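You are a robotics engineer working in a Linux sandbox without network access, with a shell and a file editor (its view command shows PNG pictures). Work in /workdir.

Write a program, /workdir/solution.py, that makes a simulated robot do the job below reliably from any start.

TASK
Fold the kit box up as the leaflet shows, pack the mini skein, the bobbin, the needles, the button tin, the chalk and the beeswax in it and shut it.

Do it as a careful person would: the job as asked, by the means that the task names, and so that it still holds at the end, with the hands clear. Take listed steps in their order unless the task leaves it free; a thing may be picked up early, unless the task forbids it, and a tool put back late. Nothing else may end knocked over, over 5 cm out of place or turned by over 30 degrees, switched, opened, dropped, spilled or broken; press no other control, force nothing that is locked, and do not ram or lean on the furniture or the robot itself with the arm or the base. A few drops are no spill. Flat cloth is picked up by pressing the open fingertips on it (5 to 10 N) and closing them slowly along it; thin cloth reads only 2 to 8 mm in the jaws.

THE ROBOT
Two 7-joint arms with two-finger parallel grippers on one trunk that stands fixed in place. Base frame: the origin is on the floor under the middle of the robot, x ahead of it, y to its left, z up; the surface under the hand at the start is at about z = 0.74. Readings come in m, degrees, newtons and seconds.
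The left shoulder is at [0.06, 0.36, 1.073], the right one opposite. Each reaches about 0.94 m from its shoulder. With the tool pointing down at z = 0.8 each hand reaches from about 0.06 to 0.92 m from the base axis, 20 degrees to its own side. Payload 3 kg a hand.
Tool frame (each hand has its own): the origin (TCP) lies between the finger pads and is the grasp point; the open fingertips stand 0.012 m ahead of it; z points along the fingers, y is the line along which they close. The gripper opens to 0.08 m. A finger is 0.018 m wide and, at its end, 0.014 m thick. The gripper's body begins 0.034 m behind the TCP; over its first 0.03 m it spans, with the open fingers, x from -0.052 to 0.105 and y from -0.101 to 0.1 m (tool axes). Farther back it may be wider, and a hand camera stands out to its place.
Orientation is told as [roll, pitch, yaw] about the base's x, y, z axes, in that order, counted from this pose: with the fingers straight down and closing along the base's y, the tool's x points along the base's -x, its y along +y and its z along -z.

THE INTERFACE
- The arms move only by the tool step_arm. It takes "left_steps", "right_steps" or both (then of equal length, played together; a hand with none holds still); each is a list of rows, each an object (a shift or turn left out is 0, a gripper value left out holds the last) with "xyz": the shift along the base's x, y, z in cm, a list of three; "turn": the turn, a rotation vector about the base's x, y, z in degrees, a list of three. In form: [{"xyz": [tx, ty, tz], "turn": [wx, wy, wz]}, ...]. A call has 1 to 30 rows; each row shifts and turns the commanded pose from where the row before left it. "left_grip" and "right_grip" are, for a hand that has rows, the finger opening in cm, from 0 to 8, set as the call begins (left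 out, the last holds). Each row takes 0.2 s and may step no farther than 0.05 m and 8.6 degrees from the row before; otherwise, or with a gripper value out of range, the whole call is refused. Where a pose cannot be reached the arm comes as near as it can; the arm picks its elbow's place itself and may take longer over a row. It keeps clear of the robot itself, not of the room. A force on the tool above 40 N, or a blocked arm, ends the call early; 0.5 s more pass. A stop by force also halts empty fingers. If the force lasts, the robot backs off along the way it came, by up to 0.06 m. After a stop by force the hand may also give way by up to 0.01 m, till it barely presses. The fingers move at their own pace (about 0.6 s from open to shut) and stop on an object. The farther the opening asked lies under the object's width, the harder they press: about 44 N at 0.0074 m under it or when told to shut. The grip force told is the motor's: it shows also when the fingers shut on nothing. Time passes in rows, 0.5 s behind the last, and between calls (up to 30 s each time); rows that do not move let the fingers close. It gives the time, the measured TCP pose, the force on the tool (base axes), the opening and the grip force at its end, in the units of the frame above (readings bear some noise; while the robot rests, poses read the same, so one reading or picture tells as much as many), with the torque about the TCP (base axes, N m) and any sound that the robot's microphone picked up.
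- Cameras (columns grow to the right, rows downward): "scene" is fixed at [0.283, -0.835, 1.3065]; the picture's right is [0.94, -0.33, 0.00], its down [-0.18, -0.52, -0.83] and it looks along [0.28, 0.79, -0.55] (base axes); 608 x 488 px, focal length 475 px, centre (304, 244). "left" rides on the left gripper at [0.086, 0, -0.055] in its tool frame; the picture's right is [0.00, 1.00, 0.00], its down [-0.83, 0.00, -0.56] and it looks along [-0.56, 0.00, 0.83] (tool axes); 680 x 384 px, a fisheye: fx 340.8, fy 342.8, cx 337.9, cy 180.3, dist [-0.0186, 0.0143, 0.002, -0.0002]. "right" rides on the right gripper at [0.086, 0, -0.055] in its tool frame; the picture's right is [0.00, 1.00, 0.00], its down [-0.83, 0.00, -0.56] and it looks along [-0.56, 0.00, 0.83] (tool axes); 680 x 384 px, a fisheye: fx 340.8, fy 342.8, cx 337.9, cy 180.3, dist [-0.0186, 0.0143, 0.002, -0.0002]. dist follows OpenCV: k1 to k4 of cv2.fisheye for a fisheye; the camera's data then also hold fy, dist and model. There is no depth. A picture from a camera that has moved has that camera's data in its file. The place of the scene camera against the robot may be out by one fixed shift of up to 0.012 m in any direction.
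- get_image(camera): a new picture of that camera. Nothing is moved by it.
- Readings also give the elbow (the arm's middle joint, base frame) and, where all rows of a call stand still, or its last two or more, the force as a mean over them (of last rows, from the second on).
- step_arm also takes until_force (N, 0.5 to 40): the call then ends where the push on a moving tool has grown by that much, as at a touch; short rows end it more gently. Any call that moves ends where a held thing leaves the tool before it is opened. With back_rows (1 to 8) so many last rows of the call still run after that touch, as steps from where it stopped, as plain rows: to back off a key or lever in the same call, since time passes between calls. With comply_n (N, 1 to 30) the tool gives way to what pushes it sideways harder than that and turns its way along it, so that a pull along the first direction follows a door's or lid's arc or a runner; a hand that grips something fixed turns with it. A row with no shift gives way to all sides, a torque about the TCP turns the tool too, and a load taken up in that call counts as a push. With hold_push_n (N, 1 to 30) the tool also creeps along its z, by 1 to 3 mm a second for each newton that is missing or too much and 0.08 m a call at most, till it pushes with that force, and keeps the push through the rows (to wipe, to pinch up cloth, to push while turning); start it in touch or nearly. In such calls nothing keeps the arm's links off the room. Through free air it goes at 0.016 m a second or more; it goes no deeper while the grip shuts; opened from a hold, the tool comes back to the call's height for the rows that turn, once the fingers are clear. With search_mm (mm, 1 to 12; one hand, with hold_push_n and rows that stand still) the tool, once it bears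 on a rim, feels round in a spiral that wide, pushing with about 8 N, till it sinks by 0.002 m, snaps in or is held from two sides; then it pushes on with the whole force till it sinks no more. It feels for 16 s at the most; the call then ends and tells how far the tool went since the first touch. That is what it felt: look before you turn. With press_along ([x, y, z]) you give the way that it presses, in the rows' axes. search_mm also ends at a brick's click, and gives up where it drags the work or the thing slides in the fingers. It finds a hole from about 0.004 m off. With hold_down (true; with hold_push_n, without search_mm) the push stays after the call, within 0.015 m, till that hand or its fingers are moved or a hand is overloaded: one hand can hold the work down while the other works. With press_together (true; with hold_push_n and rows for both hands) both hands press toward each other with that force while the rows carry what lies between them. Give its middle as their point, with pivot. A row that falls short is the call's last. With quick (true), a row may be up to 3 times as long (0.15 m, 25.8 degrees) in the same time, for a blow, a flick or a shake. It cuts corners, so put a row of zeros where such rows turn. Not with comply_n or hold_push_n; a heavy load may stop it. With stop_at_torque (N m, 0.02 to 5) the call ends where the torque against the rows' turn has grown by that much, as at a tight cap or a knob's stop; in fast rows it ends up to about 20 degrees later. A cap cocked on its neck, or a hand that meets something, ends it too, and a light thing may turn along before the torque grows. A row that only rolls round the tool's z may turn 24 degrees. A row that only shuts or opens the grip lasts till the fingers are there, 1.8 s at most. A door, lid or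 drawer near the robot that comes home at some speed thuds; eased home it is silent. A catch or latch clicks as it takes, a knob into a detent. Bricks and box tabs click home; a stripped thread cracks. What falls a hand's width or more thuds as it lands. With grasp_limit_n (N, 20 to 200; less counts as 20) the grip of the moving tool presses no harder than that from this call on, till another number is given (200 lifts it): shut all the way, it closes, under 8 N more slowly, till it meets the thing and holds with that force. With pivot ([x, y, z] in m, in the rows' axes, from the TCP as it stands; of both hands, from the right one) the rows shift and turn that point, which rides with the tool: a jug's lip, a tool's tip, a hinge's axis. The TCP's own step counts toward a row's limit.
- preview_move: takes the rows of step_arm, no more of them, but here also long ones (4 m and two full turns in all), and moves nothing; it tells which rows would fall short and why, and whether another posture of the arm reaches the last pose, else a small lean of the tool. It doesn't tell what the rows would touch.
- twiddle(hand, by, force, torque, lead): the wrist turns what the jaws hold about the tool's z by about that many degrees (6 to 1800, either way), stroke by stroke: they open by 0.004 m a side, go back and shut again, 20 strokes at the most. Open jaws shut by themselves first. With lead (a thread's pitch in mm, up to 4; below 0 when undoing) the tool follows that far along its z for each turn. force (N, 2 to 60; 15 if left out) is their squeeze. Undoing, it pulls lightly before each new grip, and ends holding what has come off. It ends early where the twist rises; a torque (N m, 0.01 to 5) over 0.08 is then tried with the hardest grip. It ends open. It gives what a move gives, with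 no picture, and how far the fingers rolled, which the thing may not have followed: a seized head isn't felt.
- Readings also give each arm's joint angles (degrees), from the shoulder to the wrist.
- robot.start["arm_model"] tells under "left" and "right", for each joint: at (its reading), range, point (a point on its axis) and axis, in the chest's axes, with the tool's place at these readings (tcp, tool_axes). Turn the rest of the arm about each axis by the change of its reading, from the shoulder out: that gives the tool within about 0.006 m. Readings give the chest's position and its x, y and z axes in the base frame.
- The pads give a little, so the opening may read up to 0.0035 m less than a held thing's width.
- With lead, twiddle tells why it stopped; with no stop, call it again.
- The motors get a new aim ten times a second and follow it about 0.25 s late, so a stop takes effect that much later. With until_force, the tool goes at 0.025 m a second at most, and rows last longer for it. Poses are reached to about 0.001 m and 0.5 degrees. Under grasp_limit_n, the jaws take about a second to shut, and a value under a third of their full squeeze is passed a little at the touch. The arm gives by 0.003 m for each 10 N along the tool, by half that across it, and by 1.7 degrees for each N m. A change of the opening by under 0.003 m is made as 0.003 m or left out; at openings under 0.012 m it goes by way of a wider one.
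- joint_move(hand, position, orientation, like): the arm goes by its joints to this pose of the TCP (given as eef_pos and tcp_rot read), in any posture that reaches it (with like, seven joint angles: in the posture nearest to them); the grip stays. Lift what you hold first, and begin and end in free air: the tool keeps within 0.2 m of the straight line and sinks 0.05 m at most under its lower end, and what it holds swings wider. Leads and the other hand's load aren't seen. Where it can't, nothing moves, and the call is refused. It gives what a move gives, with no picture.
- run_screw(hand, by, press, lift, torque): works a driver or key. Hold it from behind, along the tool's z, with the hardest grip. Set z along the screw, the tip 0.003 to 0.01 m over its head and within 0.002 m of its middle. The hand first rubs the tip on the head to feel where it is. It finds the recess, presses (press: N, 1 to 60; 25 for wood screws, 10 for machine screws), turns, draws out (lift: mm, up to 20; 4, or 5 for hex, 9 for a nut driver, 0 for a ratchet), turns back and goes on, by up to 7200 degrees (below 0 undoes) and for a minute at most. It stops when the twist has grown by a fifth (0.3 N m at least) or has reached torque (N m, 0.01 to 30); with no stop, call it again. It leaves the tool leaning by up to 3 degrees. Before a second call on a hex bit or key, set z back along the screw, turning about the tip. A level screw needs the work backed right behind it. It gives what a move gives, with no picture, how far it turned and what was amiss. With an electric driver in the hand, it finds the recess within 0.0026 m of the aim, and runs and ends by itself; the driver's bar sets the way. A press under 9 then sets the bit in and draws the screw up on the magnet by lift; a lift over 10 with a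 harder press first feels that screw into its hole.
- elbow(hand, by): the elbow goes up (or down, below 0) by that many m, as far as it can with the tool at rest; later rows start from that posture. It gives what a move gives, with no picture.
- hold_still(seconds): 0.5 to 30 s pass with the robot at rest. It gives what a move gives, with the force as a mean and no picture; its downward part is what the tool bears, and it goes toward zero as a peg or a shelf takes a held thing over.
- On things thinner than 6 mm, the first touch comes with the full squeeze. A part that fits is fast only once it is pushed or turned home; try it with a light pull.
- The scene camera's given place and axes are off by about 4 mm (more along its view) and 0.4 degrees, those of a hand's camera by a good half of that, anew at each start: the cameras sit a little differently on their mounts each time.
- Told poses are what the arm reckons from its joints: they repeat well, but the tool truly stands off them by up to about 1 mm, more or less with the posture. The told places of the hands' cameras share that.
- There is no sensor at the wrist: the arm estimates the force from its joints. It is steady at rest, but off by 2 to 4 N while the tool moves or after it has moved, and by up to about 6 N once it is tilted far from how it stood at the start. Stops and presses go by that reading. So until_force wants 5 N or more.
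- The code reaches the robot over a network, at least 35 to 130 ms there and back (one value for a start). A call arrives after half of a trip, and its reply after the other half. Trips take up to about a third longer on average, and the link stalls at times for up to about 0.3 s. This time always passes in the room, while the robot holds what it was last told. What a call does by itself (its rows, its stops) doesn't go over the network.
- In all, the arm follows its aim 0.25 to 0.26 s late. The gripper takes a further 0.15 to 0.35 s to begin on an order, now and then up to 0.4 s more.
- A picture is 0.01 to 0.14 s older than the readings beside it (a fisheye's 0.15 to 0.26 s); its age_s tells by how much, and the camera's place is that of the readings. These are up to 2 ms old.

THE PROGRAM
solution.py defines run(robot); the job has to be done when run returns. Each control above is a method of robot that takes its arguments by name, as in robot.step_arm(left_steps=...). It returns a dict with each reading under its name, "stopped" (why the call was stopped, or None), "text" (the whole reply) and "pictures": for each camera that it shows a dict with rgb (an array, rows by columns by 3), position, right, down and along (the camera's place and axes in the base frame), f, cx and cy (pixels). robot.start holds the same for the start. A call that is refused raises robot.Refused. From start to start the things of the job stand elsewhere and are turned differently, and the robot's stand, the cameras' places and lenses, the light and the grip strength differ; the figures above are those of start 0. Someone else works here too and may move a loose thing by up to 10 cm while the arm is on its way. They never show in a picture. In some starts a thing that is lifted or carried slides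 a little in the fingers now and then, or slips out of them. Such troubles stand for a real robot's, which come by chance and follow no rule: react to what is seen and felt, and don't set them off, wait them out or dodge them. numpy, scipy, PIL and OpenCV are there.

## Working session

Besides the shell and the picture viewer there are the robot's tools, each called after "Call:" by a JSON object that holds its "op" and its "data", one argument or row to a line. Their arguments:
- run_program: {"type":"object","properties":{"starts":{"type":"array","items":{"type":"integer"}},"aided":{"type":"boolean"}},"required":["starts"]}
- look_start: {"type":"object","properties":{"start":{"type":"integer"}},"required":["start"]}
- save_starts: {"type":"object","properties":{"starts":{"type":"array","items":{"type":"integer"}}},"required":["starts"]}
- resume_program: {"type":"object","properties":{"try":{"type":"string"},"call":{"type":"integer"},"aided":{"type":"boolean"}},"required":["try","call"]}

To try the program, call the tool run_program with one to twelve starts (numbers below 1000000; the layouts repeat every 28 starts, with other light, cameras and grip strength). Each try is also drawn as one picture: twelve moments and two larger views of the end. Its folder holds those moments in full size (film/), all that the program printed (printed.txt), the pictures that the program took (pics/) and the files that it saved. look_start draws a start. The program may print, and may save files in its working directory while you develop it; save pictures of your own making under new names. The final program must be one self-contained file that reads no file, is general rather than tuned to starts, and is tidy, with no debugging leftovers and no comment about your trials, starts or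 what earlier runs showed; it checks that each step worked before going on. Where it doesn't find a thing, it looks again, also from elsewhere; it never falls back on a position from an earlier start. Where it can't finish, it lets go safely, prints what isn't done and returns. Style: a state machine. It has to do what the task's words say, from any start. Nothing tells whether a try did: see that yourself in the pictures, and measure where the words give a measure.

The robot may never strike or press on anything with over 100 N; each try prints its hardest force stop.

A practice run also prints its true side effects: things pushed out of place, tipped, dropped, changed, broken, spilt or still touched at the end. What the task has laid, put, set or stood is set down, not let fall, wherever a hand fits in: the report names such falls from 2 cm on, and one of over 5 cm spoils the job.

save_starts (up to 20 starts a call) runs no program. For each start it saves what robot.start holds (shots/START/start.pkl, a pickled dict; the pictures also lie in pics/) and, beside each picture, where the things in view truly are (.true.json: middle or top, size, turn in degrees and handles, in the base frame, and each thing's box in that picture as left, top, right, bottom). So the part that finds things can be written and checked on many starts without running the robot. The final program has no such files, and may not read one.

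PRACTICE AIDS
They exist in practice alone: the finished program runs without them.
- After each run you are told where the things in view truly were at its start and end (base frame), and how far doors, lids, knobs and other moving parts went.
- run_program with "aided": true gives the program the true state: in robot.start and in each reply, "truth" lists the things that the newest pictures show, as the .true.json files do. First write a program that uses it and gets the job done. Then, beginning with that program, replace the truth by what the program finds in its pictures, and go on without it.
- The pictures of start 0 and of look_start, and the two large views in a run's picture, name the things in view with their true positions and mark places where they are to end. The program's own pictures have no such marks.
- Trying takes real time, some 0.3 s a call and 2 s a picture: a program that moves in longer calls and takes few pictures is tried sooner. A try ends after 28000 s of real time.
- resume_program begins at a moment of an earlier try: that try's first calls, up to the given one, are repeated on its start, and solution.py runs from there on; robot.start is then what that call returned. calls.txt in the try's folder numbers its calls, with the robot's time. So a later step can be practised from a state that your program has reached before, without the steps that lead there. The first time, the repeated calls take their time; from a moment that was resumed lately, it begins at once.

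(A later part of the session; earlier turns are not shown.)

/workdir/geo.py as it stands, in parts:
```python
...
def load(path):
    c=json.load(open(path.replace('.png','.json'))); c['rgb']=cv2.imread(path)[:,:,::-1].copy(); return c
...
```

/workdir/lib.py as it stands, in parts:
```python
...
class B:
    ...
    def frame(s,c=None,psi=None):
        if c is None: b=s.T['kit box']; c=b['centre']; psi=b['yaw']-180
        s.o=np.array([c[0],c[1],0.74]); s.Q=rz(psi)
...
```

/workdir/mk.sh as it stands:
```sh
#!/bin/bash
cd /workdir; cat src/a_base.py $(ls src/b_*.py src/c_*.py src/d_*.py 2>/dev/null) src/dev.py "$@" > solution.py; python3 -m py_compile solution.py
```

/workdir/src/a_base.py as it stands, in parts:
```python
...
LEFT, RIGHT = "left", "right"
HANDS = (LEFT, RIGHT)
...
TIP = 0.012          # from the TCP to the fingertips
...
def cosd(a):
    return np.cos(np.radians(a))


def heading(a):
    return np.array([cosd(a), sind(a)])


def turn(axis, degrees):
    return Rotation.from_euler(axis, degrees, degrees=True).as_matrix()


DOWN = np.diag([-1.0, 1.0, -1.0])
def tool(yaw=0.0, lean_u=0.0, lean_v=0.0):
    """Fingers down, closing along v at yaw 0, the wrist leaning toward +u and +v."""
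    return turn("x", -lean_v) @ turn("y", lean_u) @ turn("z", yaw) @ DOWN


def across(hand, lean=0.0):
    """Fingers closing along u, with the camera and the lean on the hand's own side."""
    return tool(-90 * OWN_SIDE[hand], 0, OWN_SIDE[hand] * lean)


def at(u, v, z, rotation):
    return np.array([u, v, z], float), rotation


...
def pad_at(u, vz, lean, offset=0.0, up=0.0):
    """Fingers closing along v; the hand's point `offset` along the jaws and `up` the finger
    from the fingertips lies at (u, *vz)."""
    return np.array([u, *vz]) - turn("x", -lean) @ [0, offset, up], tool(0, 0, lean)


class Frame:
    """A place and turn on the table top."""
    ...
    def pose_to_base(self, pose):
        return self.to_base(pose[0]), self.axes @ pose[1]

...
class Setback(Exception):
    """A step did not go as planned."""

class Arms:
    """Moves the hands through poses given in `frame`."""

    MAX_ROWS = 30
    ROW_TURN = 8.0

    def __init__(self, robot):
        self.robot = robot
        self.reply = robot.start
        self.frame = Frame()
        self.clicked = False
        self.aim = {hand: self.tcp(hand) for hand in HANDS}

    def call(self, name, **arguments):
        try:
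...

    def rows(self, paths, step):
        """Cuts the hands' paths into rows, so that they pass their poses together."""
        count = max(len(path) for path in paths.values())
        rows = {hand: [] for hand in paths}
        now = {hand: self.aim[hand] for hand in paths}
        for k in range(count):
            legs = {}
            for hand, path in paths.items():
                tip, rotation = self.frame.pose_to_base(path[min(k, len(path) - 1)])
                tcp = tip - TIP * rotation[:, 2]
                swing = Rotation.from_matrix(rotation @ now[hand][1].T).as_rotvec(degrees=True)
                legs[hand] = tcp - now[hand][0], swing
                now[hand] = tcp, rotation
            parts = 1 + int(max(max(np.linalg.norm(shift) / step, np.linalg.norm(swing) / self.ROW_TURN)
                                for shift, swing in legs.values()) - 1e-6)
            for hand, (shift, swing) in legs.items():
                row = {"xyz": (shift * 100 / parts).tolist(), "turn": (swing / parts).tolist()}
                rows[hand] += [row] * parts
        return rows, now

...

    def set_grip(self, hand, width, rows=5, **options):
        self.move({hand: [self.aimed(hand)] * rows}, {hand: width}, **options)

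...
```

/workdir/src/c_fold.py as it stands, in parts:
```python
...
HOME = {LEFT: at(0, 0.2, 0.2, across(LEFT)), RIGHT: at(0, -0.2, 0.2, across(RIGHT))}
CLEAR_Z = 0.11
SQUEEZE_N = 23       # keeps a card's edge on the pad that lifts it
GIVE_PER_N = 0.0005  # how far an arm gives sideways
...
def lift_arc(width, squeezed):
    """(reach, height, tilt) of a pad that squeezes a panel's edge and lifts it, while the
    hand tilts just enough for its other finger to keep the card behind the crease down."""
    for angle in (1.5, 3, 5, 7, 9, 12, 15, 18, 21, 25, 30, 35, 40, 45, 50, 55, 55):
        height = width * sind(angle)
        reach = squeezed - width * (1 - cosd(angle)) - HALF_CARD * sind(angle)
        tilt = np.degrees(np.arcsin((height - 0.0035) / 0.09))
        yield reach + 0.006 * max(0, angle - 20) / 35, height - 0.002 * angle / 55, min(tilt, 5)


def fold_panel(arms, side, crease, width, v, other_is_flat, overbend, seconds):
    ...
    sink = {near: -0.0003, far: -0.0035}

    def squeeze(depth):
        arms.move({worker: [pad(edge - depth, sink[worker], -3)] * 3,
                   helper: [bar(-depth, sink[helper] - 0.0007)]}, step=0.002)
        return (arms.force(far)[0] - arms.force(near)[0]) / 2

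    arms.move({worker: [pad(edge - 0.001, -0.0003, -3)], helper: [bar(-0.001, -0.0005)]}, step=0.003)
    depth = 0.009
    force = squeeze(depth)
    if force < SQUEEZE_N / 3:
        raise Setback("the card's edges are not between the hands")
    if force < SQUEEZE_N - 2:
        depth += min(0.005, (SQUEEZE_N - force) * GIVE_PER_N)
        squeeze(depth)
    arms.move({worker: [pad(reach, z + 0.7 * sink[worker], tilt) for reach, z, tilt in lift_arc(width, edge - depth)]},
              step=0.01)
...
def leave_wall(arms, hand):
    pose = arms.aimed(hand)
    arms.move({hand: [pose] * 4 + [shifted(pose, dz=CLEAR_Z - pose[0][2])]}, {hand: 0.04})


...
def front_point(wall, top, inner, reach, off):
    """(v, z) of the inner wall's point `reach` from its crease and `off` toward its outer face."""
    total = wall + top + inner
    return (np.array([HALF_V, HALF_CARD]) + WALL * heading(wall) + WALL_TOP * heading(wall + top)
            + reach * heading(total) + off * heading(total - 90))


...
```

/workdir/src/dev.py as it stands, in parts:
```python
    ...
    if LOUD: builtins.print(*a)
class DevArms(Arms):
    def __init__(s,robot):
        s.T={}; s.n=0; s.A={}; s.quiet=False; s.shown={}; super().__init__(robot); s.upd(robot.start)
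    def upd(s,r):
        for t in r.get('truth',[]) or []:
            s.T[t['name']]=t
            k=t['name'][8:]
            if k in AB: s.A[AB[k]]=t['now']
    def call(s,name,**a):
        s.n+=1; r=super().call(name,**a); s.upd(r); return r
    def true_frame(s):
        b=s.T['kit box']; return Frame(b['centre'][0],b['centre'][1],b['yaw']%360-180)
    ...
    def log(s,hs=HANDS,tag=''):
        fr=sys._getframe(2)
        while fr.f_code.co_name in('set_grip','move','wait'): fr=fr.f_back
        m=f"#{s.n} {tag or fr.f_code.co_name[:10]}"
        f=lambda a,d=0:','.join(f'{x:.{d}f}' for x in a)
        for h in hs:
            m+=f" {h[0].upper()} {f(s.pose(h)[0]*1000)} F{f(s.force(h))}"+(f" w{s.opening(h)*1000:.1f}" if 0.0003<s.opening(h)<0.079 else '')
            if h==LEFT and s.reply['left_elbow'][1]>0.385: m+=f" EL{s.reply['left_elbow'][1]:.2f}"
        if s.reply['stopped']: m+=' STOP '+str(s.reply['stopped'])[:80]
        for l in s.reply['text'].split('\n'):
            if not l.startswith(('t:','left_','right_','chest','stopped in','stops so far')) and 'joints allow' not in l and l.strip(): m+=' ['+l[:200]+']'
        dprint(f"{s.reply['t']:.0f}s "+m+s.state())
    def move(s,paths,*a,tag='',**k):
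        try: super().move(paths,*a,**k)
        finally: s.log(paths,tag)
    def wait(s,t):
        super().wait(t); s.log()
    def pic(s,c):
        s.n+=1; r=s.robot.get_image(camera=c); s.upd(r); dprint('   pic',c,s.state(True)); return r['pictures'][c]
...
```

```bash
cd /workdir; python3 - <<'E'
import pickle,numpy as np
s=pickle.load(open('shots/5/start.pkl','rb'))
print(s.keys()); 
import pprint; pprint.pprint(s['arm_model'],width=200,compact=True)
for k in range(28):
    s=pickle.load(open(f'shots/{k}/start.pkl','rb'))
    print(k,np.round(s['left_eef_pos'],2),np.round(s['left_elbow'],2),np.round(s['right_eef_pos'],2),s['left_tcp_rot'],s['right_tcp_rot'],np.round(s['chest position'],3))
E
```

```text
dict_keys(['stopped', 'text', 't', 'left_eef_pos', 'left_tcp_rot', 'left_ft_force', 'left_wrist_torque', 'left_gripper_width', 'left_gripper_force', 'left_joint angles', 'left_elbow', 'right_eef_pos', 'right_tcp_rot', 'right_ft_force', 'right_wrist_torque', 'right_gripper_width', 'right_gripper_force', 'right_joint angles', 'right_elbow', 'chest position', 'chest axes', 'pictures', 'arm_model'])
{'left': {'at': [-13.8, -38.74, 2.68, 157.16, 1.88, 61.6, -12.63],
          'axis': [[0.0, 0.0, -1.0], [-0.2386, 0.9711, 0.0], [0.6078, 0.1493, -0.7799], [-0.2029, 0.9788, 0.0293], [-0.8581, -0.1921, 0.4762], [-0.2183, 0.9759, 0.0004], [0.0006, -0.0003, 1.0]],
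          'point': [[0.06, 0.36, 0.0], [0.06, 0.36, 0.0], [-0.1321, 0.3128, 0.2465], [-0.0687, 0.3244, 0.298], [0.2997, 0.4041, 0.1877], [0.2997, 0.4041, 0.1877], [0.3855, 0.4233, 0.0807]],
          'range': [[-164.0, 164.0], [-99.0, 99.0], [-164.0, 164.0], [6.0, 174.0], [-164.0, 164.0], [-33.0, 179.0], [-209.0, 119.0]],
          'slides': [False, False, False, False, False, False, False],
          'tcp': [0.3855, 0.4234, -0.0193],
          'tool_axes': [[-1.0, 0.0004, 0.0006], [0.0004, 1.0, 0.0003], [-0.0006, 0.0003, -1.0]]},
 'right': {'at': [35.13, 10.5, 4.61, 106.44, -0.93, 63.12, 40.11],
           'axis': [[0.0, 0.0, 1.0], [-0.5755, 0.8178, 0.0], [0.149, 0.1048, 0.9833], [-0.6382, 0.7697, 0.0146], [0.6823, 0.5743, -0.4524], [-0.6439, 0.7651, 0.0001], [-0.0004, -0.0001, -1.0]],
           'point': [[0.06, -0.36, 0.0], [0.06, -0.36, 0.0], [0.1071, -0.3269, 0.3107], [0.1694, -0.2749, 0.2957], [0.4608, -0.0314, 0.1956], [0.4608, -0.0314, 0.1956], [0.5281, 0.0253, 0.0885]],
           'range': [[-164.0, 164.0], [-99.0, 99.0], [-164.0, 164.0], [6.0, 174.0], [-164.0, 164.0], [-33.0, 179.0], [-209.0, 119.0]],
           'slides': [False, False, False, False, False, False, False],
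           'tcp': [0.5281, 0.0252, -0.0115],
           'tool_axes': [[-1.0, 0.0004, 0.0004], [0.0004, 1.0, -0.0001], [-0.0004, -0.0001, -1.0]]}}
0 [0.52 0.4  1.07] [0.06 0.36 1.4 ] [ 0.65 -0.03  0.98] [0.0, 0.0, 0.0] [0.0, 0.0, 0.0] [ 0.    -0.     1.073]
1 [0.57 0.38 0.98] [0.14 0.36 1.39] [ 0.58 -0.12  0.98] [-0.2, -0.1, 0.3] [0.0, 0.1, 0.0] [-0.     0.     1.073]
2 [0.43 0.43 1.03] [-0.01  0.34  1.39] [ 0.53 -0.01  1.  ] [0.0, 0.0, 0.0] [0.0, 0.0, -0.1] [-0.    -0.     1.073]
3 [0.46 0.49 0.98] [0.06 0.36 1.4 ] [ 0.66 -0.03  1.02] [0.0, 0.0, 0.0] [0.0, 0.0, 0.1] [-0.     0.     1.073]
4 [0.39 0.4  1.02] [-0.05  0.33  1.38] [ 0.48 -0.07  0.99] [0.0, 0.0, 0.0] [0.0, 0.0, -0.1] [ 0.    -0.     1.073]
5 [0.39 0.42 1.05] [-0.07  0.32  1.37] [0.53 0.02 1.06] [0.0, 0.0, 0.0] [0.0, 0.0, 0.0] [0.    0.    1.073]
6 [0.52 0.36 1.02] [0.07 0.36 1.4 ] [ 0.41 -0.06  1.05] [0.0, 0.0, -0.1] [0.0, -0.1, -0.1] [-0.     0.     1.073]
7 [0.39 0.39 1.03] [-0.06  0.34  1.38] [0.6  0.03 1.01] [0.0, 0.0, 0.0] [0.0, 0.0, 0.0] [0.    0.    1.073]
8 [0.4  0.39 1.01] [-0.04  0.33  1.38] [ 0.56 -0.    1.02] [0.0, -0.1, 0.1] [0.1, 0.0, 0.0] [0.    0.    1.073]
9 [0.42 0.44 0.99] [0.01 0.34 1.4 ] [0.57 0.02 0.98] [0.0, 0.0, 0.0] [0.0, 0.1, -0.1] [-0.     0.     1.073]
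10 [0.59 0.36 1.05] [0.14 0.36 1.39] [ 0.63 -0.12  1.04] [0.0, 0.0, 0.0] [0.0, 0.1, 0.0] [-0.    -0.     1.073]
11 [0.52 0.33 1.04] [0.07 0.35 1.4 ] [ 0.41 -0.04  1.07] [0.0, 0.1, 0.1] [0.0, 0.0, 0.0] [0.    0.    1.073]
12 [0.39 0.4  1.  ] [-0.05  0.33  1.38] [0.48 0.03 1.06] [-0.1, 0.0, 0.0] [0.0, 0.0, 0.0] [0.    0.    1.073]
13 [0.56 0.37 1.01] [0.12 0.36 1.39] [ 0.55 -0.11  1.04] [0.0, 0.0, -0.1] [0.1, 0.0, -0.1] [-0.     0.     1.073]
14 [0.5  0.42 1.05] [0.05 0.36 1.4 ] [ 0.63 -0.02  1.08] [-0.1, 0.0, 0.1] [0.0, 0.0, 0.0] [-0.    -0.     1.073]
15 [0.5  0.42 1.05] [0.05 0.35 1.4 ] [ 0.48 -0.06  1.02] [0.0, 0.0, 0.0] [0.0, 0.0, -0.1] [-0.    -0.     1.073]
16 [0.49 0.43 1.01] [0.06 0.36 1.4 ] [ 0.64 -0.03  1.02] [0.0, 0.0, -0.1] [0.0, 0.0, -0.1] [-0.    -0.     1.073]
17 [0.3  0.44 1.08] [-0.18  0.41  1.29] [0.48 0.08 1.05] [0.0, 0.0, 0.1] [0.0, 0.1, 0.0] [-0.    -0.     1.073]
18 [0.5  0.44 0.99] [0.08 0.36 1.4 ] [ 0.58 -0.01  1.02] [0.0, -0.1, -0.1] [0.0, 0.0, 0.0] [-0.    -0.     1.073]
19 [0.37 0.38 1.02] [-0.08  0.34  1.37] [ 0.48 -0.05  1.03] [-0.1, 0.0, -0.1] [0.0, 0.0, -0.1] [-0.    -0.     1.073]
20 [0.37 0.42 1.08] [-0.1   0.33  1.36] [0.48 0.04 1.04] [-0.1, -0.1, 0.2] [0.0, 0.0, 0.0] [-0.     0.     1.073]
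21 [0.45 0.44 1.05] [0.01 0.34 1.4 ] [ 0.69 -0.13  0.98] [0.0, 0.0, -0.1] [0.0, 0.0, -0.1] [ 0.    -0.     1.073]
22 [0.45 0.38 1.05] [-0.    0.35  1.39] [ 0.51 -0.09  1.06] [0.0, -0.1, 0.0] [0.0, 0.0, 0.0] [0.    0.    1.073]
23 [0.58 0.38 1.08] [0.11 0.36 1.4 ] [ 0.48 -0.07  0.99] [0.0, 0.1, -0.1] [0.0, 0.0, -0.1] [0.    0.    1.073]
24 [0.42 0.49 1.01] [0.01 0.34 1.4 ] [0.57 0.04 0.98] [0.0, 0.0, 0.0] [0.0, 0.0, 0.0] [0.    0.    1.073]
25 [0.5  0.34 1.05] [0.05 0.36 1.4 ] [ 0.48 -0.04  1.  ] [0.0, 0.0, 0.0] [0.0, 0.0, -0.1] [-0.    -0.     1.073]
26 [0.43 0.5  1.06] [0.   0.33 1.39] [ 0.55 -0.03  1.01] [0.0, 0.1, 0.0] [0.0, 0.0, 0.1] [ 0.    -0.     1.073]
27 [0.42 0.38 1.02] [-0.03  0.35  1.39] [ 0.48 -0.05  1.01] [0.0, 0.0, -0.1] [0.0, 0.0, 0.0] [-0.    -0.     1.073]
```

```bash
cd /workdir
cat > kin.py <<'E'
import pickle,numpy as np
from scipy.spatial.transform import Rotation as Rot
from scipy.optimize import least_squares
S=pickle.load(open('/workdir/shots/5/start.pkl','rb')); M=S['arm_model']; C=np.array(S['chest position'])
def fk(h,q):
    m=M[h]; R=np.eye(3); t=np.zeros(3); P=[]; AX=[]
    for a,ax,p,qq in zip(m['at'],m['axis'],m['point'],q):
        ax=np.array(ax)/np.linalg.norm(ax); p=np.array(p); P.append(R@p+t+C); AX.append(R@ax)
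        Rj=Rot.from_rotvec(ax*np.radians(qq-a)).as_matrix()
        t=t+R@(p-Rj@p); R=R@Rj
    return R@np.array(m['tcp'])+t+C, R@np.array(m['tool_axes']).T, np.array(P), np.array(AX)
LO=np.array(M['left']['range'])[:,0]; HI=np.array(M['left']['range'])[:,1]
def step(h,q,p,R,n=30):
    q=np.array(q,float)
    for _ in range(n):
        t,Rt,P,A=fk(h,q); e=np.r_[p-t,Rot.from_matrix(R@Rt.T).as_rotvec()]
        if np.linalg.norm(e)<1e-4: break
        J=np.r_[np.cross(A,t-P).T,A.T]
        q=np.clip(q+np.degrees(J.T@np.linalg.solve(J@J.T+1e-4*np.eye(6),e)),LO,HI)
    return q,np.linalg.norm(e[:3])
def swivel(h,q):
    t,R,P,A=fk(h,q); s,e,w=P[1],P[3],P[5]; d=(w-s)/np.linalg.norm(w-s); up=np.array([0,0,1.])-d[2]*d; up/=np.linalg.norm(up)
    o=(e-s)-((e-s)@d)*d; return np.degrees(np.arctan2(o@np.cross(up,d),o@up))   # + = elbow to the left
def ik(h,p,R,sw=0,q0=None):
    if q0 is None:
        q0=np.array([0,20,0,100,0,60,-45.]); az=np.degrees(np.arctan2(p[1]-(.36 if h=='left' else -.36),p[0]-.06)); q0[0]=az*(-1 if h=='left' else 1)
        best=None
        for q7 in (-170,-90,0,80):
            q0[6]=q7; r=ik(h,p,R,sw,q0.copy())
            if best is None or r[1]<best[1]-1e-5: best=r
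        return best
    def f(q):
        t,Rt,_,_=fk(h,q); return np.r_[p-t,0.3*Rot.from_matrix(R@Rt.T).as_rotvec(),0.001*(swivel(h,q)-sw)]
    r=least_squares(f,np.clip(q0,LO+.1,HI-.1),bounds=(LO,HI),max_nfev=60); return r.x,np.linalg.norm(r.fun[:6])
def spheres(h,q):
    t,R,P,A=fk(h,q); out=[]
    for a,b,r,n in ((P[3],P[5],0.065,'fore'),(P[6]-R[:,2]*0.15,P[6]+R[:,2]*0.01,0.052,'flange'),(P[5],P[6]-R[:,2]*0.107,0.055,'wrist'),(t-R[:,2]*0.065-R[:,1]*0.07,t-R[:,2]*0.065+R[:,1]*0.07,0.035,'hand'),(t-R[:,2]*0.055+R[:,0]*0.086,t-R[:,2]*0.08+R[:,0]*0.03,0.022,'cam')):
        out+=[(a+(b-a)*s,r,n) for s in np.linspace(0,1,12)]
    return out
def gap(ql,qr):
    A=spheres('left',ql); B=spheres('right',qr)
    D=np.linalg.norm(np.array([a[0] for a in A])[:,None]-np.array([b[0] for b in B])[None],axis=2)-np.array([a[1] for a in A])[:,None]-np.array([b[1] for b in B])[None]
    i,j=np.unravel_index(D.argmin(),D.shape); return round(D[i,j]*1000),A[i][2],B[j][2]
E
cat > v/k1.py <<'E'
import sys; sys.path.insert(0,'/workdir')
from kin import *
exec(open('/workdir/src/a_base.py').read())
np.set_printoptions(precision=0,suppress=True,linewidth=200)
def sol(h,fr,pose,sw=0):
    p,R=fr.pose_to_base(pose); return ik(h,p-R[:,2]*TIP,R,sw)
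def P(side,reach,z,tilt,own,v=0,l=10):
    lean = turn("x", -own * l) @ turn("y", -side * tilt)
    return np.array([side * reach, v, z]) + lean @ [-side * 0.04, 0, 0], tool(-90 * own, -side * tilt, own * l)
for xc,yc in ((0.40,-0.12),(0.51,-0.115),(0.605,-0.11),(0.662,-0.108)):
    fr=Frame(xc,yc,0)
    for sw in (0,-25):
      for tilt in (5,12):
        ql,el=sol('left',fr,P(-1,0.135,0.025,tilt,1)); qr,er=sol('right',fr,at(0.163,0,0.004,tool(0,0,-17)),sw)
        m=f'x{xc} sw{sw} tilt{tilt} near {gap(ql,qr)} e{el:.3f},{er:.3f}'
        ql,el=sol('left',fr,at(-0.112,0,0.001,tool(0,-9,0))); qr,er=sol('right',fr,P(1,0.135,0.025,tilt,-1),sw)
        print(m,'far',gap(ql,qr),f'e{el:.3f},{er:.3f}')
for xc in (0.4,0.5,0.6):
    fr=Frame(xc,-0.12,0)
    print(xc,sol('left',fr,at(0,0.2,0.2,across(LEFT)))[0],sol('right',fr,at(0,-0.2,0.2,across(RIGHT)),-20)[0])
E
python3 v/k1.py
```

```text
x0.4 sw0 tilt5 near (32, 'flange', 'fore') e0.000,0.000 far (10, 'flange', 'fore') e0.000,0.000
x0.4 sw0 tilt12 near (13, 'flange', 'fore') e0.000,0.000 far (-8, 'flange', 'fore') e0.000,0.000
x0.4 sw-25 tilt5 near (46, 'hand', 'cam') e0.000,0.000 far (61, 'flange', 'hand') e0.000,0.000
x0.4 sw-25 tilt12 near (36, 'hand', 'cam') e0.000,0.000 far (51, 'flange', 'fore') e0.000,0.000
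x0.51 sw0 tilt5 near (29, 'flange', 'fore') e0.000,0.000 far (3, 'flange', 'fore') e0.000,0.000
x0.51 sw0 tilt12 near (15, 'flange', 'fore') e0.000,0.000 far (-21, 'flange', 'fore') e0.000,0.000
x0.51 sw-25 tilt5 near (46, 'hand', 'cam') e0.000,0.000 far (61, 'flange', 'hand') e0.000,0.000
x0.51 sw-25 tilt12 near (36, 'hand', 'cam') e0.000,0.000 far (55, 'flange', 'hand') e0.000,0.000
x0.605 sw0 tilt5 near (26, 'wrist', 'fore') e0.000,0.000 far (-8, 'flange', 'fore') e0.000,0.000
x0.605 sw0 tilt12 near (17, 'wrist', 'fore') e0.000,0.000 far (-25, 'flange', 'fore') e0.000,0.000
x0.605 sw-25 tilt5 near (46, 'hand', 'cam') e0.000,0.000 far (47, 'flange', 'fore') e0.000,0.000
x0.605 sw-25 tilt12 near (36, 'hand', 'cam') e0.000,0.000 far (44, 'wrist', 'fore') e0.000,0.000
x0.662 sw0 tilt5 near (25, 'wrist', 'fore') e0.000,0.000 far (-15, 'flange', 'fore') e0.000,0.000
x0.662 sw0 tilt12 near (17, 'wrist', 'fore') e0.000,0.000 far (-30, 'flange', 'fore') e0.000,0.000
x0.662 sw-25 tilt5 near (42, 'wrist', 'fore') e0.000,0.000 far (28, 'flange', 'fore') e0.000,0.000
x0.662 sw-25 tilt12 near (33, 'wrist', 'fore') e0.000,0.000 far (24, 'wrist', 'fore') e0.000,0.000
0.4 [ 40.  -8.  -0. 147.  -0.  41. -51.] [ 41. -31. -39. 163. -27.  45. -64.]
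0.5 [ 32.   5.   0. 132.  -0.  44. -58.] [ 74. -21. -71. 146. -28.  45. -64.]
0.6 [ 27.  18.   0. 113.  -0.  49. -63.] [-63.  21.  69. 126. -27.  49. -67.]
```

```bash
cd /workdir && python3 - <<'E'
p='src/a_base.py'; s=open(p).read()
s=s.replace('''class Arms:
    """Moves''','''class Chain:
    """An arm's joints. Its swivel is how far the elbow is turned from upright to the left."""

    def __init__(self, start, hand):
        model = start["arm_model"][hand]
        chest, axes = np.array(start["chest position"]), np.array(start["chest axes"])
        self.rest = np.array(model["at"])
        self.limits = np.array(model["range"]).T
        self.points = chest + np.array(model["point"]) @ axes
        self.axes = np.array(model["axis"]) @ axes
        self.tcp = chest + np.array(model["tcp"]) @ axes
        self.rotation = (np.array(model["tool_axes"]) @ axes).T

    def forward(self, angles):
        """The TCP, the tool's rotation and a point on each joint's axis."""
        turns = Rotation.from_rotvec(self.axes * (angles - self.rest)[:, None], degrees=True).as_matrix()
        rotation, shift, points = np.eye(3), np.zeros(3), []
        for point, joint in zip(self.points, turns):
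            points.append(rotation @ point + shift)
            shift = shift + rotation @ (point - joint @ point)
            rotation = rotation @ joint
        return rotation @ self.tcp + shift, rotation @ self.rotation, np.array(points)

    @staticmethod
    def swivel(points):
        shoulder, elbow, wrist = points[[1, 3, 5]]
        left = np.cross([0, 0, 1], wrist - shoulder)
        up = np.cross(wrist - shoulder, left)
        out = elbow - shoulder
        return np.degrees(np.arctan2(out @ left / np.linalg.norm(left), out @ up / np.linalg.norm(up)))

    def solve(self, tcp, rotation, swivel):
        """Joint angles for that pose and swivel with the elbow above the arm, or None."""
        def errors(angles):
            place, axes, points = self.forward(angles)
            return np.r_[place - tcp, 0.3 * Rotation.from_matrix(axes @ rotation.T).as_rotvec(),
                         0.002 * (self.swivel(points) - swivel), 1e-6 * angles[2]]

        way = tcp - self.points[0]
        bearing = np.degrees(np.arctan2(way[1], way[0])) * np.sign(self.axes[0, 2])
        for roll in (-45, -150, 60):
            fit = least_squares(errors, [bearing, 20, 0, 110, 0, 50, roll], max_nfev=40,
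                                bounds=(self.limits[0] + 4, self.limits[1] - 4))
            if np.linalg.norm(fit.fun[:6]) < 0.001:
                return fit.x
        return None


class Arms:
    """Moves''')
s=s.replace('''        self.aim = {hand: self.tcp(hand) for hand in HANDS}

''','''        self.chains = {hand: Chain(robot.start, hand) for hand in HANDS}
        self.aim = {hand: self.tcp(hand) for hand in HANDS}

''',1)
s=s.replace('''    def rows(self, paths''','''    def swivel(self, hand):
        return Chain.swivel(self.chains[hand].forward(np.array(self.reply[hand + "_joint angles"]))[2])

    def tcp_for(self, pose):
        tip, rotation = self.frame.pose_to_base(pose)
        return tip - TIP * rotation[:, 2], rotation

    def rows(self, paths''')
s=s.replace('''                tip, rotation = self.frame.pose_to_base(path[min(k, len(path) - 1)])
                tcp = tip - TIP * rotation[:, 2]
''','''                tcp, rotation = self.tcp_for(path[min(k, len(path) - 1)])
''')
s=s.replace('''    def set_grip(''','''    def travel(self, hand, pose, swivel):
        """Goes through free air by the joints and arrives with the elbow at that swivel."""
        tcp, rotation = self.tcp_for(pose)
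        angles = self.chains[hand].solve(tcp, rotation, swivel)
        if angles is None:
            raise Setback(f"the {hand} hand has no posture for its goal")
        reply = self.call("joint_move", hand=hand, position=tcp.tolist(), like=angles.tolist(),
                          orientation=Rotation.from_matrix(rotation @ DOWN).as_euler("xyz", degrees=True).tolist())
        if reply["stopped"]:
            self.aim = {each: self.tcp(each) for each in HANDS}
            raise Setback(reply["stopped"])
        self.aim[hand] = tcp, rotation

    def set_grip(''')
open(p,'w').write(s)
p='src/dev.py'; s=open(p).read()
s=s.replace('''            if h==LEFT and s.reply''','''            m+=f" s{s.swivel(h):.0f}"
            if h==LEFT and s.reply''')
s=s.replace('''    def wait(s,t):''','''    def travel(s,h,*a):
        try: super().travel(h,*a)
        finally: s.log([h],'travel')
    def wait(s,t):''')
s=s.replace('''s.T={}; s.n=0;''','''robot.start.setdefault('arm_model',_MODEL); s.T={}; s.n=0;''')
import pickle
M=pickle.load(open('shots/5/start.pkl','rb'))['arm_model']
s=s.replace("class DevArms",f"_MODEL={M!r}\nclass DevArms")
open(p,'w').write(s)
p='src/c_fold.py'; s=open(p).read()
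s=s.replace("(1.5, 3, 5, 7, 9, 12, 15, 18, 21, 25, 30, 35, 40, 45, 50, 55, 55)","(1.5, 3, *range(5, 26, 2), 28, 31, 35, 40, 45, 50, 55, 55)").replace("min(tilt, 5)","min(tilt, 10)")
s=s.replace("SQUEEZE_N = 23","SQUEEZE_N = 24").replace("depth = 0.009","depth = 0.0105")
open(p,'w').write(s)
E
cat > e.py <<'E'
LOUD=True
def main(a):
    a.frame=Frame(0.517,-0.117,0); U=-0.05; w=0.04
    def G(f,wt,i,r,l,lead=0.0):
        th=f+wt+i-90
        return pad_at(U,front_point(f,wt,i,r,0.0015-lead+0.007*abs(cosd(th+l))),l,-w/2-0.007)
    a.move({LEFT:[pad_at(U,(0.215,0.05),25,-w/2-0.007)]+[G(f,0,0,0.024,25) for f in (40,50,60,70,80,90)]},step=0.01,tag='up')
    for wt in (15,30,45,60,75,90):
        a.move({LEFT:[G(90,wt,5,np.interp(wt,[30,90],[0.018,0.026]),np.interp(wt,[30,90],[25,15]),0.004)]*3},step=0.005,tag=f'wt{wt}')
    a.pic('scene')
    for i in (20,35,50):
        a.move({LEFT:[G(90,80,i,0.036,12,0.002)]*3},step=0.005,tag=f'i{i}')
E
./mk.sh e.py; tail -2 runs/067_start5/calls.txt
```

```text
80 196.2 s hold_still
81 199.5 s step_arm
```

Call:
{"op": "resume_program", "data": {
  "try": "067_start5",
  "call": 81,
  "aided": true
}}

```text
start 5: the program ran to its end; ended at 219 s after 11 calls; force stops 0; side effects: kit inner is still touched; kit right side is still touched; picture: runs/069_start5/film.png
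truly, at the start (base frame, m): kit box middle [0.52, -0.049, 0.741], turned -178.0 degrees; mini skein middle [0.419, 0.186, 0.75], turned 85.0 degrees; kit box inside top [0.52, -0.051, 0.743], turned -178.0 degrees; bobbin middle [0.54, 0.451, 0.75], turned 163.0 degrees; needles middle [0.577, 0.351, 0.748], turned 84.0 degrees; button tin middle [0.641, 0.221, 0.749], turned 156.0 degrees; chalk middle [0.461, 0.264, 0.748], turned 158.0 degrees; beeswax middle [0.628, 0.452, 0.748], turned 153.0 degrees; kit box front wall middle [0.516, 0.084, 0.741], turned to -0.0 degrees (shut 90.0, open 0.0); kit box wall top middle [0.516, 0.114, 0.741], turned to -0.0 degrees (shut 90.0, open 0.0); kit box inner wall middle [0.515, 0.143, 0.741], turned to 0.0 degrees (shut 90.0, open 0.0); kit box left front ear middle [0.644, 0.087, 0.741], turned to -0.0 degrees (shut 90.0, open 0.0); kit box left side middle [0.648, -0.046, 0.741], turned to 0.0 degrees (shut 90.0, open 0.0); kit box right front ear middle [0.389, 0.08, 0.741], turned to -0.0 degrees (shut 90.0, open 0.0); kit box right side middle [0.392, -0.053, 0.741], turned to 0.0 degrees (shut 90.0, open 0.0); kit box back wall middle [0.524, -0.182, 0.741], turned to -0.0 degrees (shut 90.0, open 0.0)
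truly, at the end (base frame, m): kit box middle [0.517, -0.118, 0.741], turned 180.0 degrees; mini skein middle [0.419, 0.186, 0.75], turned 85.0 degrees; kit box inside top [0.517, -0.119, 0.743], turned 180.0 degrees; bobbin middle [0.54, 0.451, 0.75], turned 163.0 degrees; needles middle [0.577, 0.351, 0.748], turned 84.0 degrees; button tin middle [0.641, 0.221, 0.749], turned 156.0 degrees; chalk middle [0.461, 0.264, 0.748], turned 158.0 degrees; beeswax middle [0.628, 0.452, 0.748], turned 153.0 degrees; kit box right front ear middle [0.446, -0.014, 0.768], turned to 90.3 degrees (shut 90.0, open 0.0); kit box wall top middle [0.518, -0.013, 0.794], turned to 96.7 degrees (shut 90.0, open 0.0); kit box inner wall middle [0.518, -0.038, 0.779], turned to 29.9 degrees (shut 90.0, open 0.0); kit box front wall middle [0.518, -0.01, 0.768], turned to 88.4 degrees (shut 90.0, open 0.0); kit box right back ear middle [0.41, -0.249, 0.768], turned to -10.1 degrees (shut 90.0, open 0.0); kit box right side middle [0.416, -0.117, 0.768], turned to 90.2 degrees (shut 90.0, open 0.0); kit box back wall middle [0.517, -0.251, 0.741], turned to -0.0 degrees (shut 90.0, open 0.0); kit box left front ear middle [0.59, -0.015, 0.768], turned to 90.5 degrees (shut 90.0, open 0.0)
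truly, parts that move: kit box front wall turns from 90 (shut) to 0 (open) degrees: -0 at the start, -0 to 90.9 on the way, 88.4 at the end; kit box wall top turns from 90 (shut) to 0 (open) degrees: -0 at the start, -0 to 96.7 on the way, 96.7 at the end; kit box inner wall turns from 90 (shut) to 0 (open) degrees: 0 at the start, 0 to 29.9 on the way, 29.9 at the end; kit box left front ear turns from 90 (shut) to 0 (open) degrees: -0 at the start, -27.4 to 159.5 on the way, 90.5 at the end; kit box left side turns from 90 (shut) to 0 (open) degrees: 0 at the start, 0 to 147.4 on the way, 88 at the end; kit box right front ear turns from 90 (shut) to 0 (open) degrees: -0 at the start, -23.5 to 159.1 on the way, 90.3 at the end; kit box right side turns from 90 (shut) to 0 (open) degrees: 0 at the start, 0 to 146.1 on the way, 90.2 at the end; kit box back wall turns from 90 (shut) to 0 (open) degrees: -0 at the start, -0.2 to 1.6 on the way, -0 at the end
205s #1 up L -50,140,74 F1,-2,1 w39.5 s5 | 0,0 y0 t2 RBE=-10 RS=90 BW=2 IW=2 WT=3 RFE=92 FW=87 RW=1 LFE=92
206s #2 wt15 L -49,127,69 F-2,3,4 w39.5 s6 | 1,-2 y0 t1 BW=1 IW=8 WT=10 FW=91
208s #3 wt30 L -49,121,65 F-0,4,5 w39.2 s6 | 1,-3 y-1 BW=0 IW=12 WT=20 RFE=97 LFE=97
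209s #4 wt45 L -49,114,63 F-0,5,4 w39.2 s5 | 1,-4 y-1 WT=36 RFE=100 LFE=100
211s #5 wt60 L -49,108,58 F-0,5,6 w39.2 s5 | 1,-5 y-1 IW=11 WT=52 RFE=102 LFE=102
212s #6 wt75 L -49,104,54 F-1,4,9 w39.5 s4 | 1,-5 y-1 IW=9 WT=67 RFE=103 LFE=103
214s #7 wt90 L -48,101,51 F-1,2,13 w39.5 s4 | 1,-5 y-1 WT=81
   pic scene  | 1,-5 y-1 RBE=-10 RS=90 BW=0 IW=9 WT=81 RFE=103 FW=91 RW=1 LFE=103
216s #9 i20 L -49,91,49 F-1,0,10 w39.8 s4 | 1,-4 y-1 IW=10 WT=85 RFE=102 LFE=102
218s #10 i35 L -49,91,46 F-3,0,18 w40.0 s4 | 1,-4 y-1 IW=16 WT=86 RFE=101
219s #11 i50 L -50,95,33 F-1,-3,7 w40.0 s5 | 0,-1 y0 IW=30 WT=97 RFE=90 FW=88 LFE=90
END  | 0,-1 y0 RBE=-10 RS=90 BW=0 IW=30 WT=97 RFE=90 FW=88 RW=1 LFE=90
```

```bash
cd /workdir && cat > e.py <<'E'
LOUD=True
def main(a):
    a.frame=Frame(0.517,-0.117,0); U=-0.05; w=0.04
    H=np.array([0.1,0.0545])
    def P(T,l,r=0.04,k=0): return pad_at(U,H+r*heading(T)+0.0015*heading(T-90),l,-w/2-k*0.014)
    a.move({LEFT:[P(222,10,k=0.3),P(230,6)]+[P(230,6)]*2},step=0.005,tag='230')
    a.move({LEFT:[P(240,3)]*3},step=0.005,tag='240')
    a.move({LEFT:[P(250,0)]*3},step=0.005,tag='250')
    leave_wall(a,RIGHT)
    a.move({LEFT:[pad_at(0,(0.104,0.014),0)]*1} if 0 else {LEFT:[pad_at(U,(0.1035,0.014),0)]*8},{LEFT:0},step=0.002,grasp_limit_n=20,tag='shut20')
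    a.wait(1); print(a.clicked)
    a.move({LEFT:[pad_at(U,(0.1035,z),0) for z in (0.010,0.010,0.010)]},step=0.001,tag='down')
    a.move({LEFT:[pad_at(U,(0.1035,z),0) for z in (0.006,0.006,0.006)]},step=0.001,tag='down'); print(a.clicked)
    a.move({LEFT:[pad_at(U,(0.1035,0.014),0)]*5},{LEFT:0.03},grasp_limit_n=200,tag='open')
    a.move({LEFT:[pad_at(U,(0.1035,0.1),0)]},tag='up'); a.wait(2)
E
./mk.sh e.py; tail -1 runs/069_start5/calls.txt
```

```text
92 219.0 s step_arm
```

Call:
{"op": "resume_program", "data": {
  "try": "069_start5",
  "call": 92,
  "aided": true
}}

```text
start 5: the program ran to its end; ended at 240 s after 11 calls; force stops 0; side effects: kit front is still touched; kit inner is still touched; picture: runs/070_start5/film.png
truly, at the start (base frame, m): kit box middle [0.52, -0.049, 0.741], turned -178.0 degrees; mini skein middle [0.419, 0.186, 0.75], turned 85.0 degrees; kit box inside top [0.52, -0.051, 0.743], turned -178.0 degrees; bobbin middle [0.54, 0.451, 0.75], turned 163.0 degrees; needles middle [0.577, 0.351, 0.748], turned 84.0 degrees; button tin middle [0.641, 0.221, 0.749], turned 156.0 degrees; chalk middle [0.461, 0.264, 0.748], turned 158.0 degrees; beeswax middle [0.628, 0.452, 0.748], turned 153.0 degrees; kit box front wall middle [0.516, 0.084, 0.741], turned to -0.0 degrees (shut 90.0, open 0.0); kit box wall top middle [0.516, 0.114, 0.741], turned to -0.0 degrees (shut 90.0, open 0.0); kit box inner wall middle [0.515, 0.143, 0.741], turned to 0.0 degrees (shut 90.0, open 0.0); kit box left front ear middle [0.644, 0.087, 0.741], turned to -0.0 degrees (shut 90.0, open 0.0); kit box left side middle [0.648, -0.046, 0.741], turned to 0.0 degrees (shut 90.0, open 0.0); kit box right front ear middle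 [0.389, 0.08, 0.741], turned to -0.0 degrees (shut 90.0, open 0.0); kit box right side middle [0.392, -0.053, 0.741], turned to 0.0 degrees (shut 90.0, open 0.0); kit box back wall middle [0.524, -0.182, 0.741], turned to -0.0 degrees (shut 90.0, open 0.0)
truly, at the end (base frame, m): kit box middle [0.518, -0.101, 0.806], turned -180.0 degrees; mini skein middle [0.419, 0.186, 0.75], turned 85.0 degrees; kit box inside top [0.518, -0.103, 0.807], turned -180.0 degrees; needles middle [0.577, 0.351, 0.748], turned 84.0 degrees; button tin middle [0.641, 0.221, 0.749], turned 156.0 degrees; chalk middle [0.461, 0.264, 0.748], turned 158.0 degrees; kit box right front ear middle [0.445, -0.005, 0.855], turned to 89.5 degrees (shut 90.0, open 0.0); kit box inner wall middle [0.518, -0.02, 0.855], turned to 69.7 degrees (shut 90.0, open 0.0); kit box front wall middle [0.518, -0.001, 0.855], turned to 88.1 degrees (shut 90.0, open 0.0); kit box wall top middle [0.518, -0.01, 0.88], turned to 83.0 degrees (shut 90.0, open 0.0); kit box right back ear middle [0.411, -0.235, 0.804], turned to -10.1 degrees (shut 90.0, open 0.0); kit box right side middle [0.416, -0.106, 0.832], turned to 88.8 degrees (shut 90.0, open 0.0); kit box left front ear middle [0.591, -0.005, 0.854], turned to 89.5 degrees (shut 90.0, open 0.0); kit box back wall middle [0.518, -0.231, 0.778], turned to 2.4 degrees (shut 90.0, open 0.0); kit box left side middle [0.62, -0.106, 0.831], turned to 88.8 degrees (shut 90.0, open 0.0); kit box right lid wing middle [0.4, -0.362, 0.761], turned to 1.0 degrees (shut 90.0, open 0.0)
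truly, parts that move: kit box front wall turns from 90 (shut) to 0 (open) degrees: -0 at the start, -0 to 90.9 on the way, 88.1 at the end; kit box wall top turns from 90 (shut) to 0 (open) degrees: -0 at the start, -0 to 97.4 on the way, 83 at the end; kit box inner wall turns from 90 (shut) to 0 (open) degrees: 0 at the start, 0 to 81.9 on the way, 69.7 at the end; kit box left front ear turns from 90 (shut) to 0 (open) degrees: -0 at the start, -0 to 103.2 on the way, 89.5 at the end; kit box left side turns from 90 (shut) to 0 (open) degrees: 0 at the start, 0 to 90.6 on the way, 88.8 at the end; kit box right front ear turns from 90 (shut) to 0 (open) degrees: -0 at the start, -0 to 103 on the way, 89.5 at the end; kit box right side turns from 90 (shut) to 0 (open) degrees: 0 at the start, 0 to 90.2 on the way, 88.8 at the end; kit box back wall turns from 90 (shut) to 0 (open) degrees: -0 at the start, -0 to 2.4 on the way, 2.4 at the end
221s #1 230 L -50,92,24 F-2,-4,7 w40.3 s0 | 0,0 y0 RFE=90 WT=97 IW=40 FW=88 RBE=-10 RS=90 LFE=90 LS=91 RW=1
222s #2 240 L -50,98,19 F-1,-6,6 w40.3 s-2 | 0,0 y0 IW=50 FW=89
224s #3 250 L -50,103,17 F-1,-7,4 w40.3 s-3 | 0,1 y0 IW=59
226s #4 leave_wall R -102,-74,111 F0,-0,0 w39.5 s-1 | 0,17 y-1 WT=95 IW=47 FW=88 LS=90
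228s #5 shut20 L -50,105,13 F-2,-0,6 w23.2 s-3 | 1,8 y0 WT=93 IW=69 FW=89
230s #6 main L -50,105,13 F-2,-0,6 w22.1 s-3 R -102,-74,110 F-0,-1,-1 w39.5 s-1 | 2,7 y0 WT=89 IW=73 RS=89 LS=89
False
232s #7 down L -50,104,13 F-3,1,14 w21.0 s-3 | 2,7 y0 WT=84 IW=80 FW=90
234s #8 down L -50,104,13 F-5,4,24 w20.7 s-3 | 2,7 y0 WT=82 IW=82
False
236s #9 open L -51,105,12 F-0,-2,2 w30.2 s-3 | 1,11 y0 WT=84 IW=72 FW=88
237s #10 up L -51,105,99 F-0,-2,0 w30.2 s-3 | 1,17 y0 t12 WT=83 IW=70 BW=2 LID=2
240s #11 main L -51,105,98 F-0,-2,0 w30.2 s-3 R -102,-74,110 F-0,-1,-0 w39.5 s-1 | 1,16 y0 t12 
END  | 1,16 y0 t12 RFE=90 WT=83 IW=70 FW=88 RBE=-10 RS=89 BW=2 LFE=90 LS=89 RW=1 LID=2
```

```bash
cd /workdir && cat > e.py <<'E'
LOUD=True
def main(a):
    a.frame=Frame(0.517,-0.117,0); U=-0.05; w=0.04
    G=lambda z,v=0.1035,l=0:pad_at(U,(v,z),l)
    a.move({LEFT:[G(0.0165)]*8},{LEFT:0},step=0.002,tag='shut'); print(a.reply['left_gripper_force'])
    a.wait(1); print(a.clicked)
    for z in (0.012,0.008,0.005):
        a.move({LEFT:[G(z)]*3},step=0.001,tag='down'); print(a.clicked)
    a.move({LEFT:[G(0.014)]*5},{LEFT:0.06},tag='open')
    a.move({LEFT:[G(0.1)]},tag='up'); a.wait(2)
E
./mk.sh e.py; tail -9 runs/070_start5/calls.txt | head -3
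```

```text
95 223.6 s step_arm
96 226.0 s step_arm
97 228.4 s step_arm
```

Call:
{"op": "resume_program", "data": {
  "try": "070_start5",
  "call": 96,
  "aided": true
}}

```text
start 5: the program ran to its end; ended at 242 s after 8 calls; force stops 0; side effects: none; picture: runs/071_start5/film.png
truly, at the start (base frame, m): kit box middle [0.52, -0.049, 0.741], turned -178.0 degrees; mini skein middle [0.419, 0.186, 0.75], turned 85.0 degrees; kit box inside top [0.52, -0.051, 0.743], turned -178.0 degrees; bobbin middle [0.54, 0.451, 0.75], turned 163.0 degrees; needles middle [0.577, 0.351, 0.748], turned 84.0 degrees; button tin middle [0.641, 0.221, 0.749], turned 156.0 degrees; chalk middle [0.461, 0.264, 0.748], turned 158.0 degrees; beeswax middle [0.628, 0.452, 0.748], turned 153.0 degrees; kit box front wall middle [0.516, 0.084, 0.741], turned to -0.0 degrees (shut 90.0, open 0.0); kit box wall top middle [0.516, 0.114, 0.741], turned to -0.0 degrees (shut 90.0, open 0.0); kit box inner wall middle [0.515, 0.143, 0.741], turned to 0.0 degrees (shut 90.0, open 0.0); kit box left front ear middle [0.644, 0.087, 0.741], turned to -0.0 degrees (shut 90.0, open 0.0); kit box left side middle [0.648, -0.046, 0.741], turned to 0.0 degrees (shut 90.0, open 0.0); kit box right front ear middle [0.389, 0.08, 0.741], turned to -0.0 degrees (shut 90.0, open 0.0); kit box right side middle [0.392, -0.053, 0.741], turned to 0.0 degrees (shut 90.0, open 0.0); kit box back wall middle [0.524, -0.182, 0.741], turned to -0.0 degrees (shut 90.0, open 0.0)
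truly, at the end (base frame, m): kit box middle [0.52, -0.117, 0.742], turned -180.0 degrees; mini skein middle [0.419, 0.186, 0.75], turned 85.0 degrees; kit box inside top [0.52, -0.119, 0.743], turned -180.0 degrees; bobbin middle [0.54, 0.451, 0.75], turned 163.0 degrees; needles middle [0.577, 0.351, 0.748], turned 84.0 degrees; chalk middle [0.461, 0.264, 0.748], turned 158.0 degrees; beeswax middle [0.628, 0.452, 0.748], turned 153.0 degrees; kit box wall top middle [0.519, -0.013, 0.796], turned to 69.8 degrees (shut 90.0, open 0.0); kit box right front ear middle [0.446, -0.014, 0.769], turned to 89.6 degrees (shut 90.0, open 0.0); kit box inner wall middle [0.519, -0.017, 0.771], turned to 108.5 degrees (shut 90.0, open 0.0); kit box front wall middle [0.519, -0.01, 0.768], turned to 89.8 degrees (shut 90.0, open 0.0); kit box right back ear middle [0.413, -0.25, 0.768], turned to -10.1 degrees (shut 90.0, open 0.0); kit box right side middle [0.418, -0.118, 0.768], turned to 88.5 degrees (shut 90.0, open 0.0); kit box back wall middle [0.521, -0.25, 0.742], turned to -0.1 degrees (shut 90.0, open 0.0); kit box left side middle [0.622, -0.116, 0.768], turned to 88.5 degrees (shut 90.0, open 0.0); kit box right lid wing middle [0.404, -0.383, 0.742], turned to 1.0 degrees (shut 90.0, open 0.0)
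truly, parts that move: kit box front wall turns from 90 (shut) to 0 (open) degrees: -0 at the start, -0 to 90.5 on the way, 89.8 at the end; kit box wall top turns from 90 (shut) to 0 (open) degrees: -0 at the start, -0 to 97.4 on the way, 69.8 at the end; kit box inner wall turns from 90 (shut) to 0 (open) degrees: 0 at the start, 0 to 109.8 on the way, 108.5 at the end; kit box left front ear turns from 90 (shut) to 0 (open) degrees: -0 at the start, -0 to 90.5 on the way, 89.6 at the end; kit box left side turns from 90 (shut) to 0 (open) degrees: 0 at the start, 0 to 90.6 on the way, 88.5 at the end; kit box right front ear turns from 90 (shut) to 0 (open) degrees: -0 at the start, -0 to 90.5 on the way, 89.6 at the end; kit box right side turns from 90 (shut) to 0 (open) degrees: 0 at the start, 0 to 90.2 on the way, 88.5 at the end; kit box back wall turns from 90 (shut) to 0 (open) degrees: -0 at the start, -0.2 to -0 on the way, -0.1 at the end
228s #1 shut L -49,103,18 F-1,-1,5 w14.0 s-3 | 3,3 y0 RFE=90 IW=100 FW=90 WT=72 RBE=-10 RS=88 LFE=90 LS=88 RW=1 LBE=-12
26.0
230s #2 main L -50,103,18 F-0,-1,6 w13.2 s-3 R -102,-74,110 F-0,-1,-1 w39.5 s-1 | 3,2 y0 IW=103 WT=70
False
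233s #3 down L -49,103,18 F-1,1,17 w9.0 s-3 | 3,0 y0 IW=110
False
234s #4 down L -49,103,17 F-3,3,24 w9.0 s-3 | 3,0 y0 IW=109 WT=71
False
236s #5 down L -49,103,17 F-5,5,31 w9.0 s-3 | 3,0 y0 IW=108 WT=72
False
238s #6 open L -50,103,14 F-1,-2,2 w59.6 s-3 | 3,0 y0 WT=70
239s #7 up L -50,103,100 F-3,-1,0 w59.6 s-3 | 3,0 y0 
242s #8 main L -50,103,100 F-3,-1,0 w59.6 s-3 R -102,-74,110 F0,-1,1 w39.5 s-1 | 3,0 y0 
END  | 3,0 y0 RFE=90 IW=108 FW=90 WT=70 RBE=-10 RS=88 LFE=90 BW=0 LS=88 RW=1 LID=0 LBE=-12
```

```bash
cd /workdir && cat > e.py <<'E'
LOUD=True
def main(a):
    a.frame=a.true_frame(); U=0
    G=lambda z,v=0.1035,l=0:pad_at(U,(v,z),l)
    a.move({RIGHT:[HOME[RIGHT]],LEFT:[G(0.1),G(0.022),G(0.022)]},{LEFT:0.03})
    for z in (0.014,0.011,0.008,0.005):
        a.move({LEFT:[G(z)]*3},step=0.001,tag='down'); print(a.clicked,a.A['WT'],a.A['IW'])
    a.wait(3); print(a.clicked,a.A['WT'],a.A['IW'])
    a.move({LEFT:[G(0.02)]*2},step=0.005,tag='up'); print(a.clicked,a.A['WT'],a.A['IW'])
E
./mk.sh e.py; tail -1 runs/071_start5/calls.txt
```

```text
104 241.6 s hold_still
```

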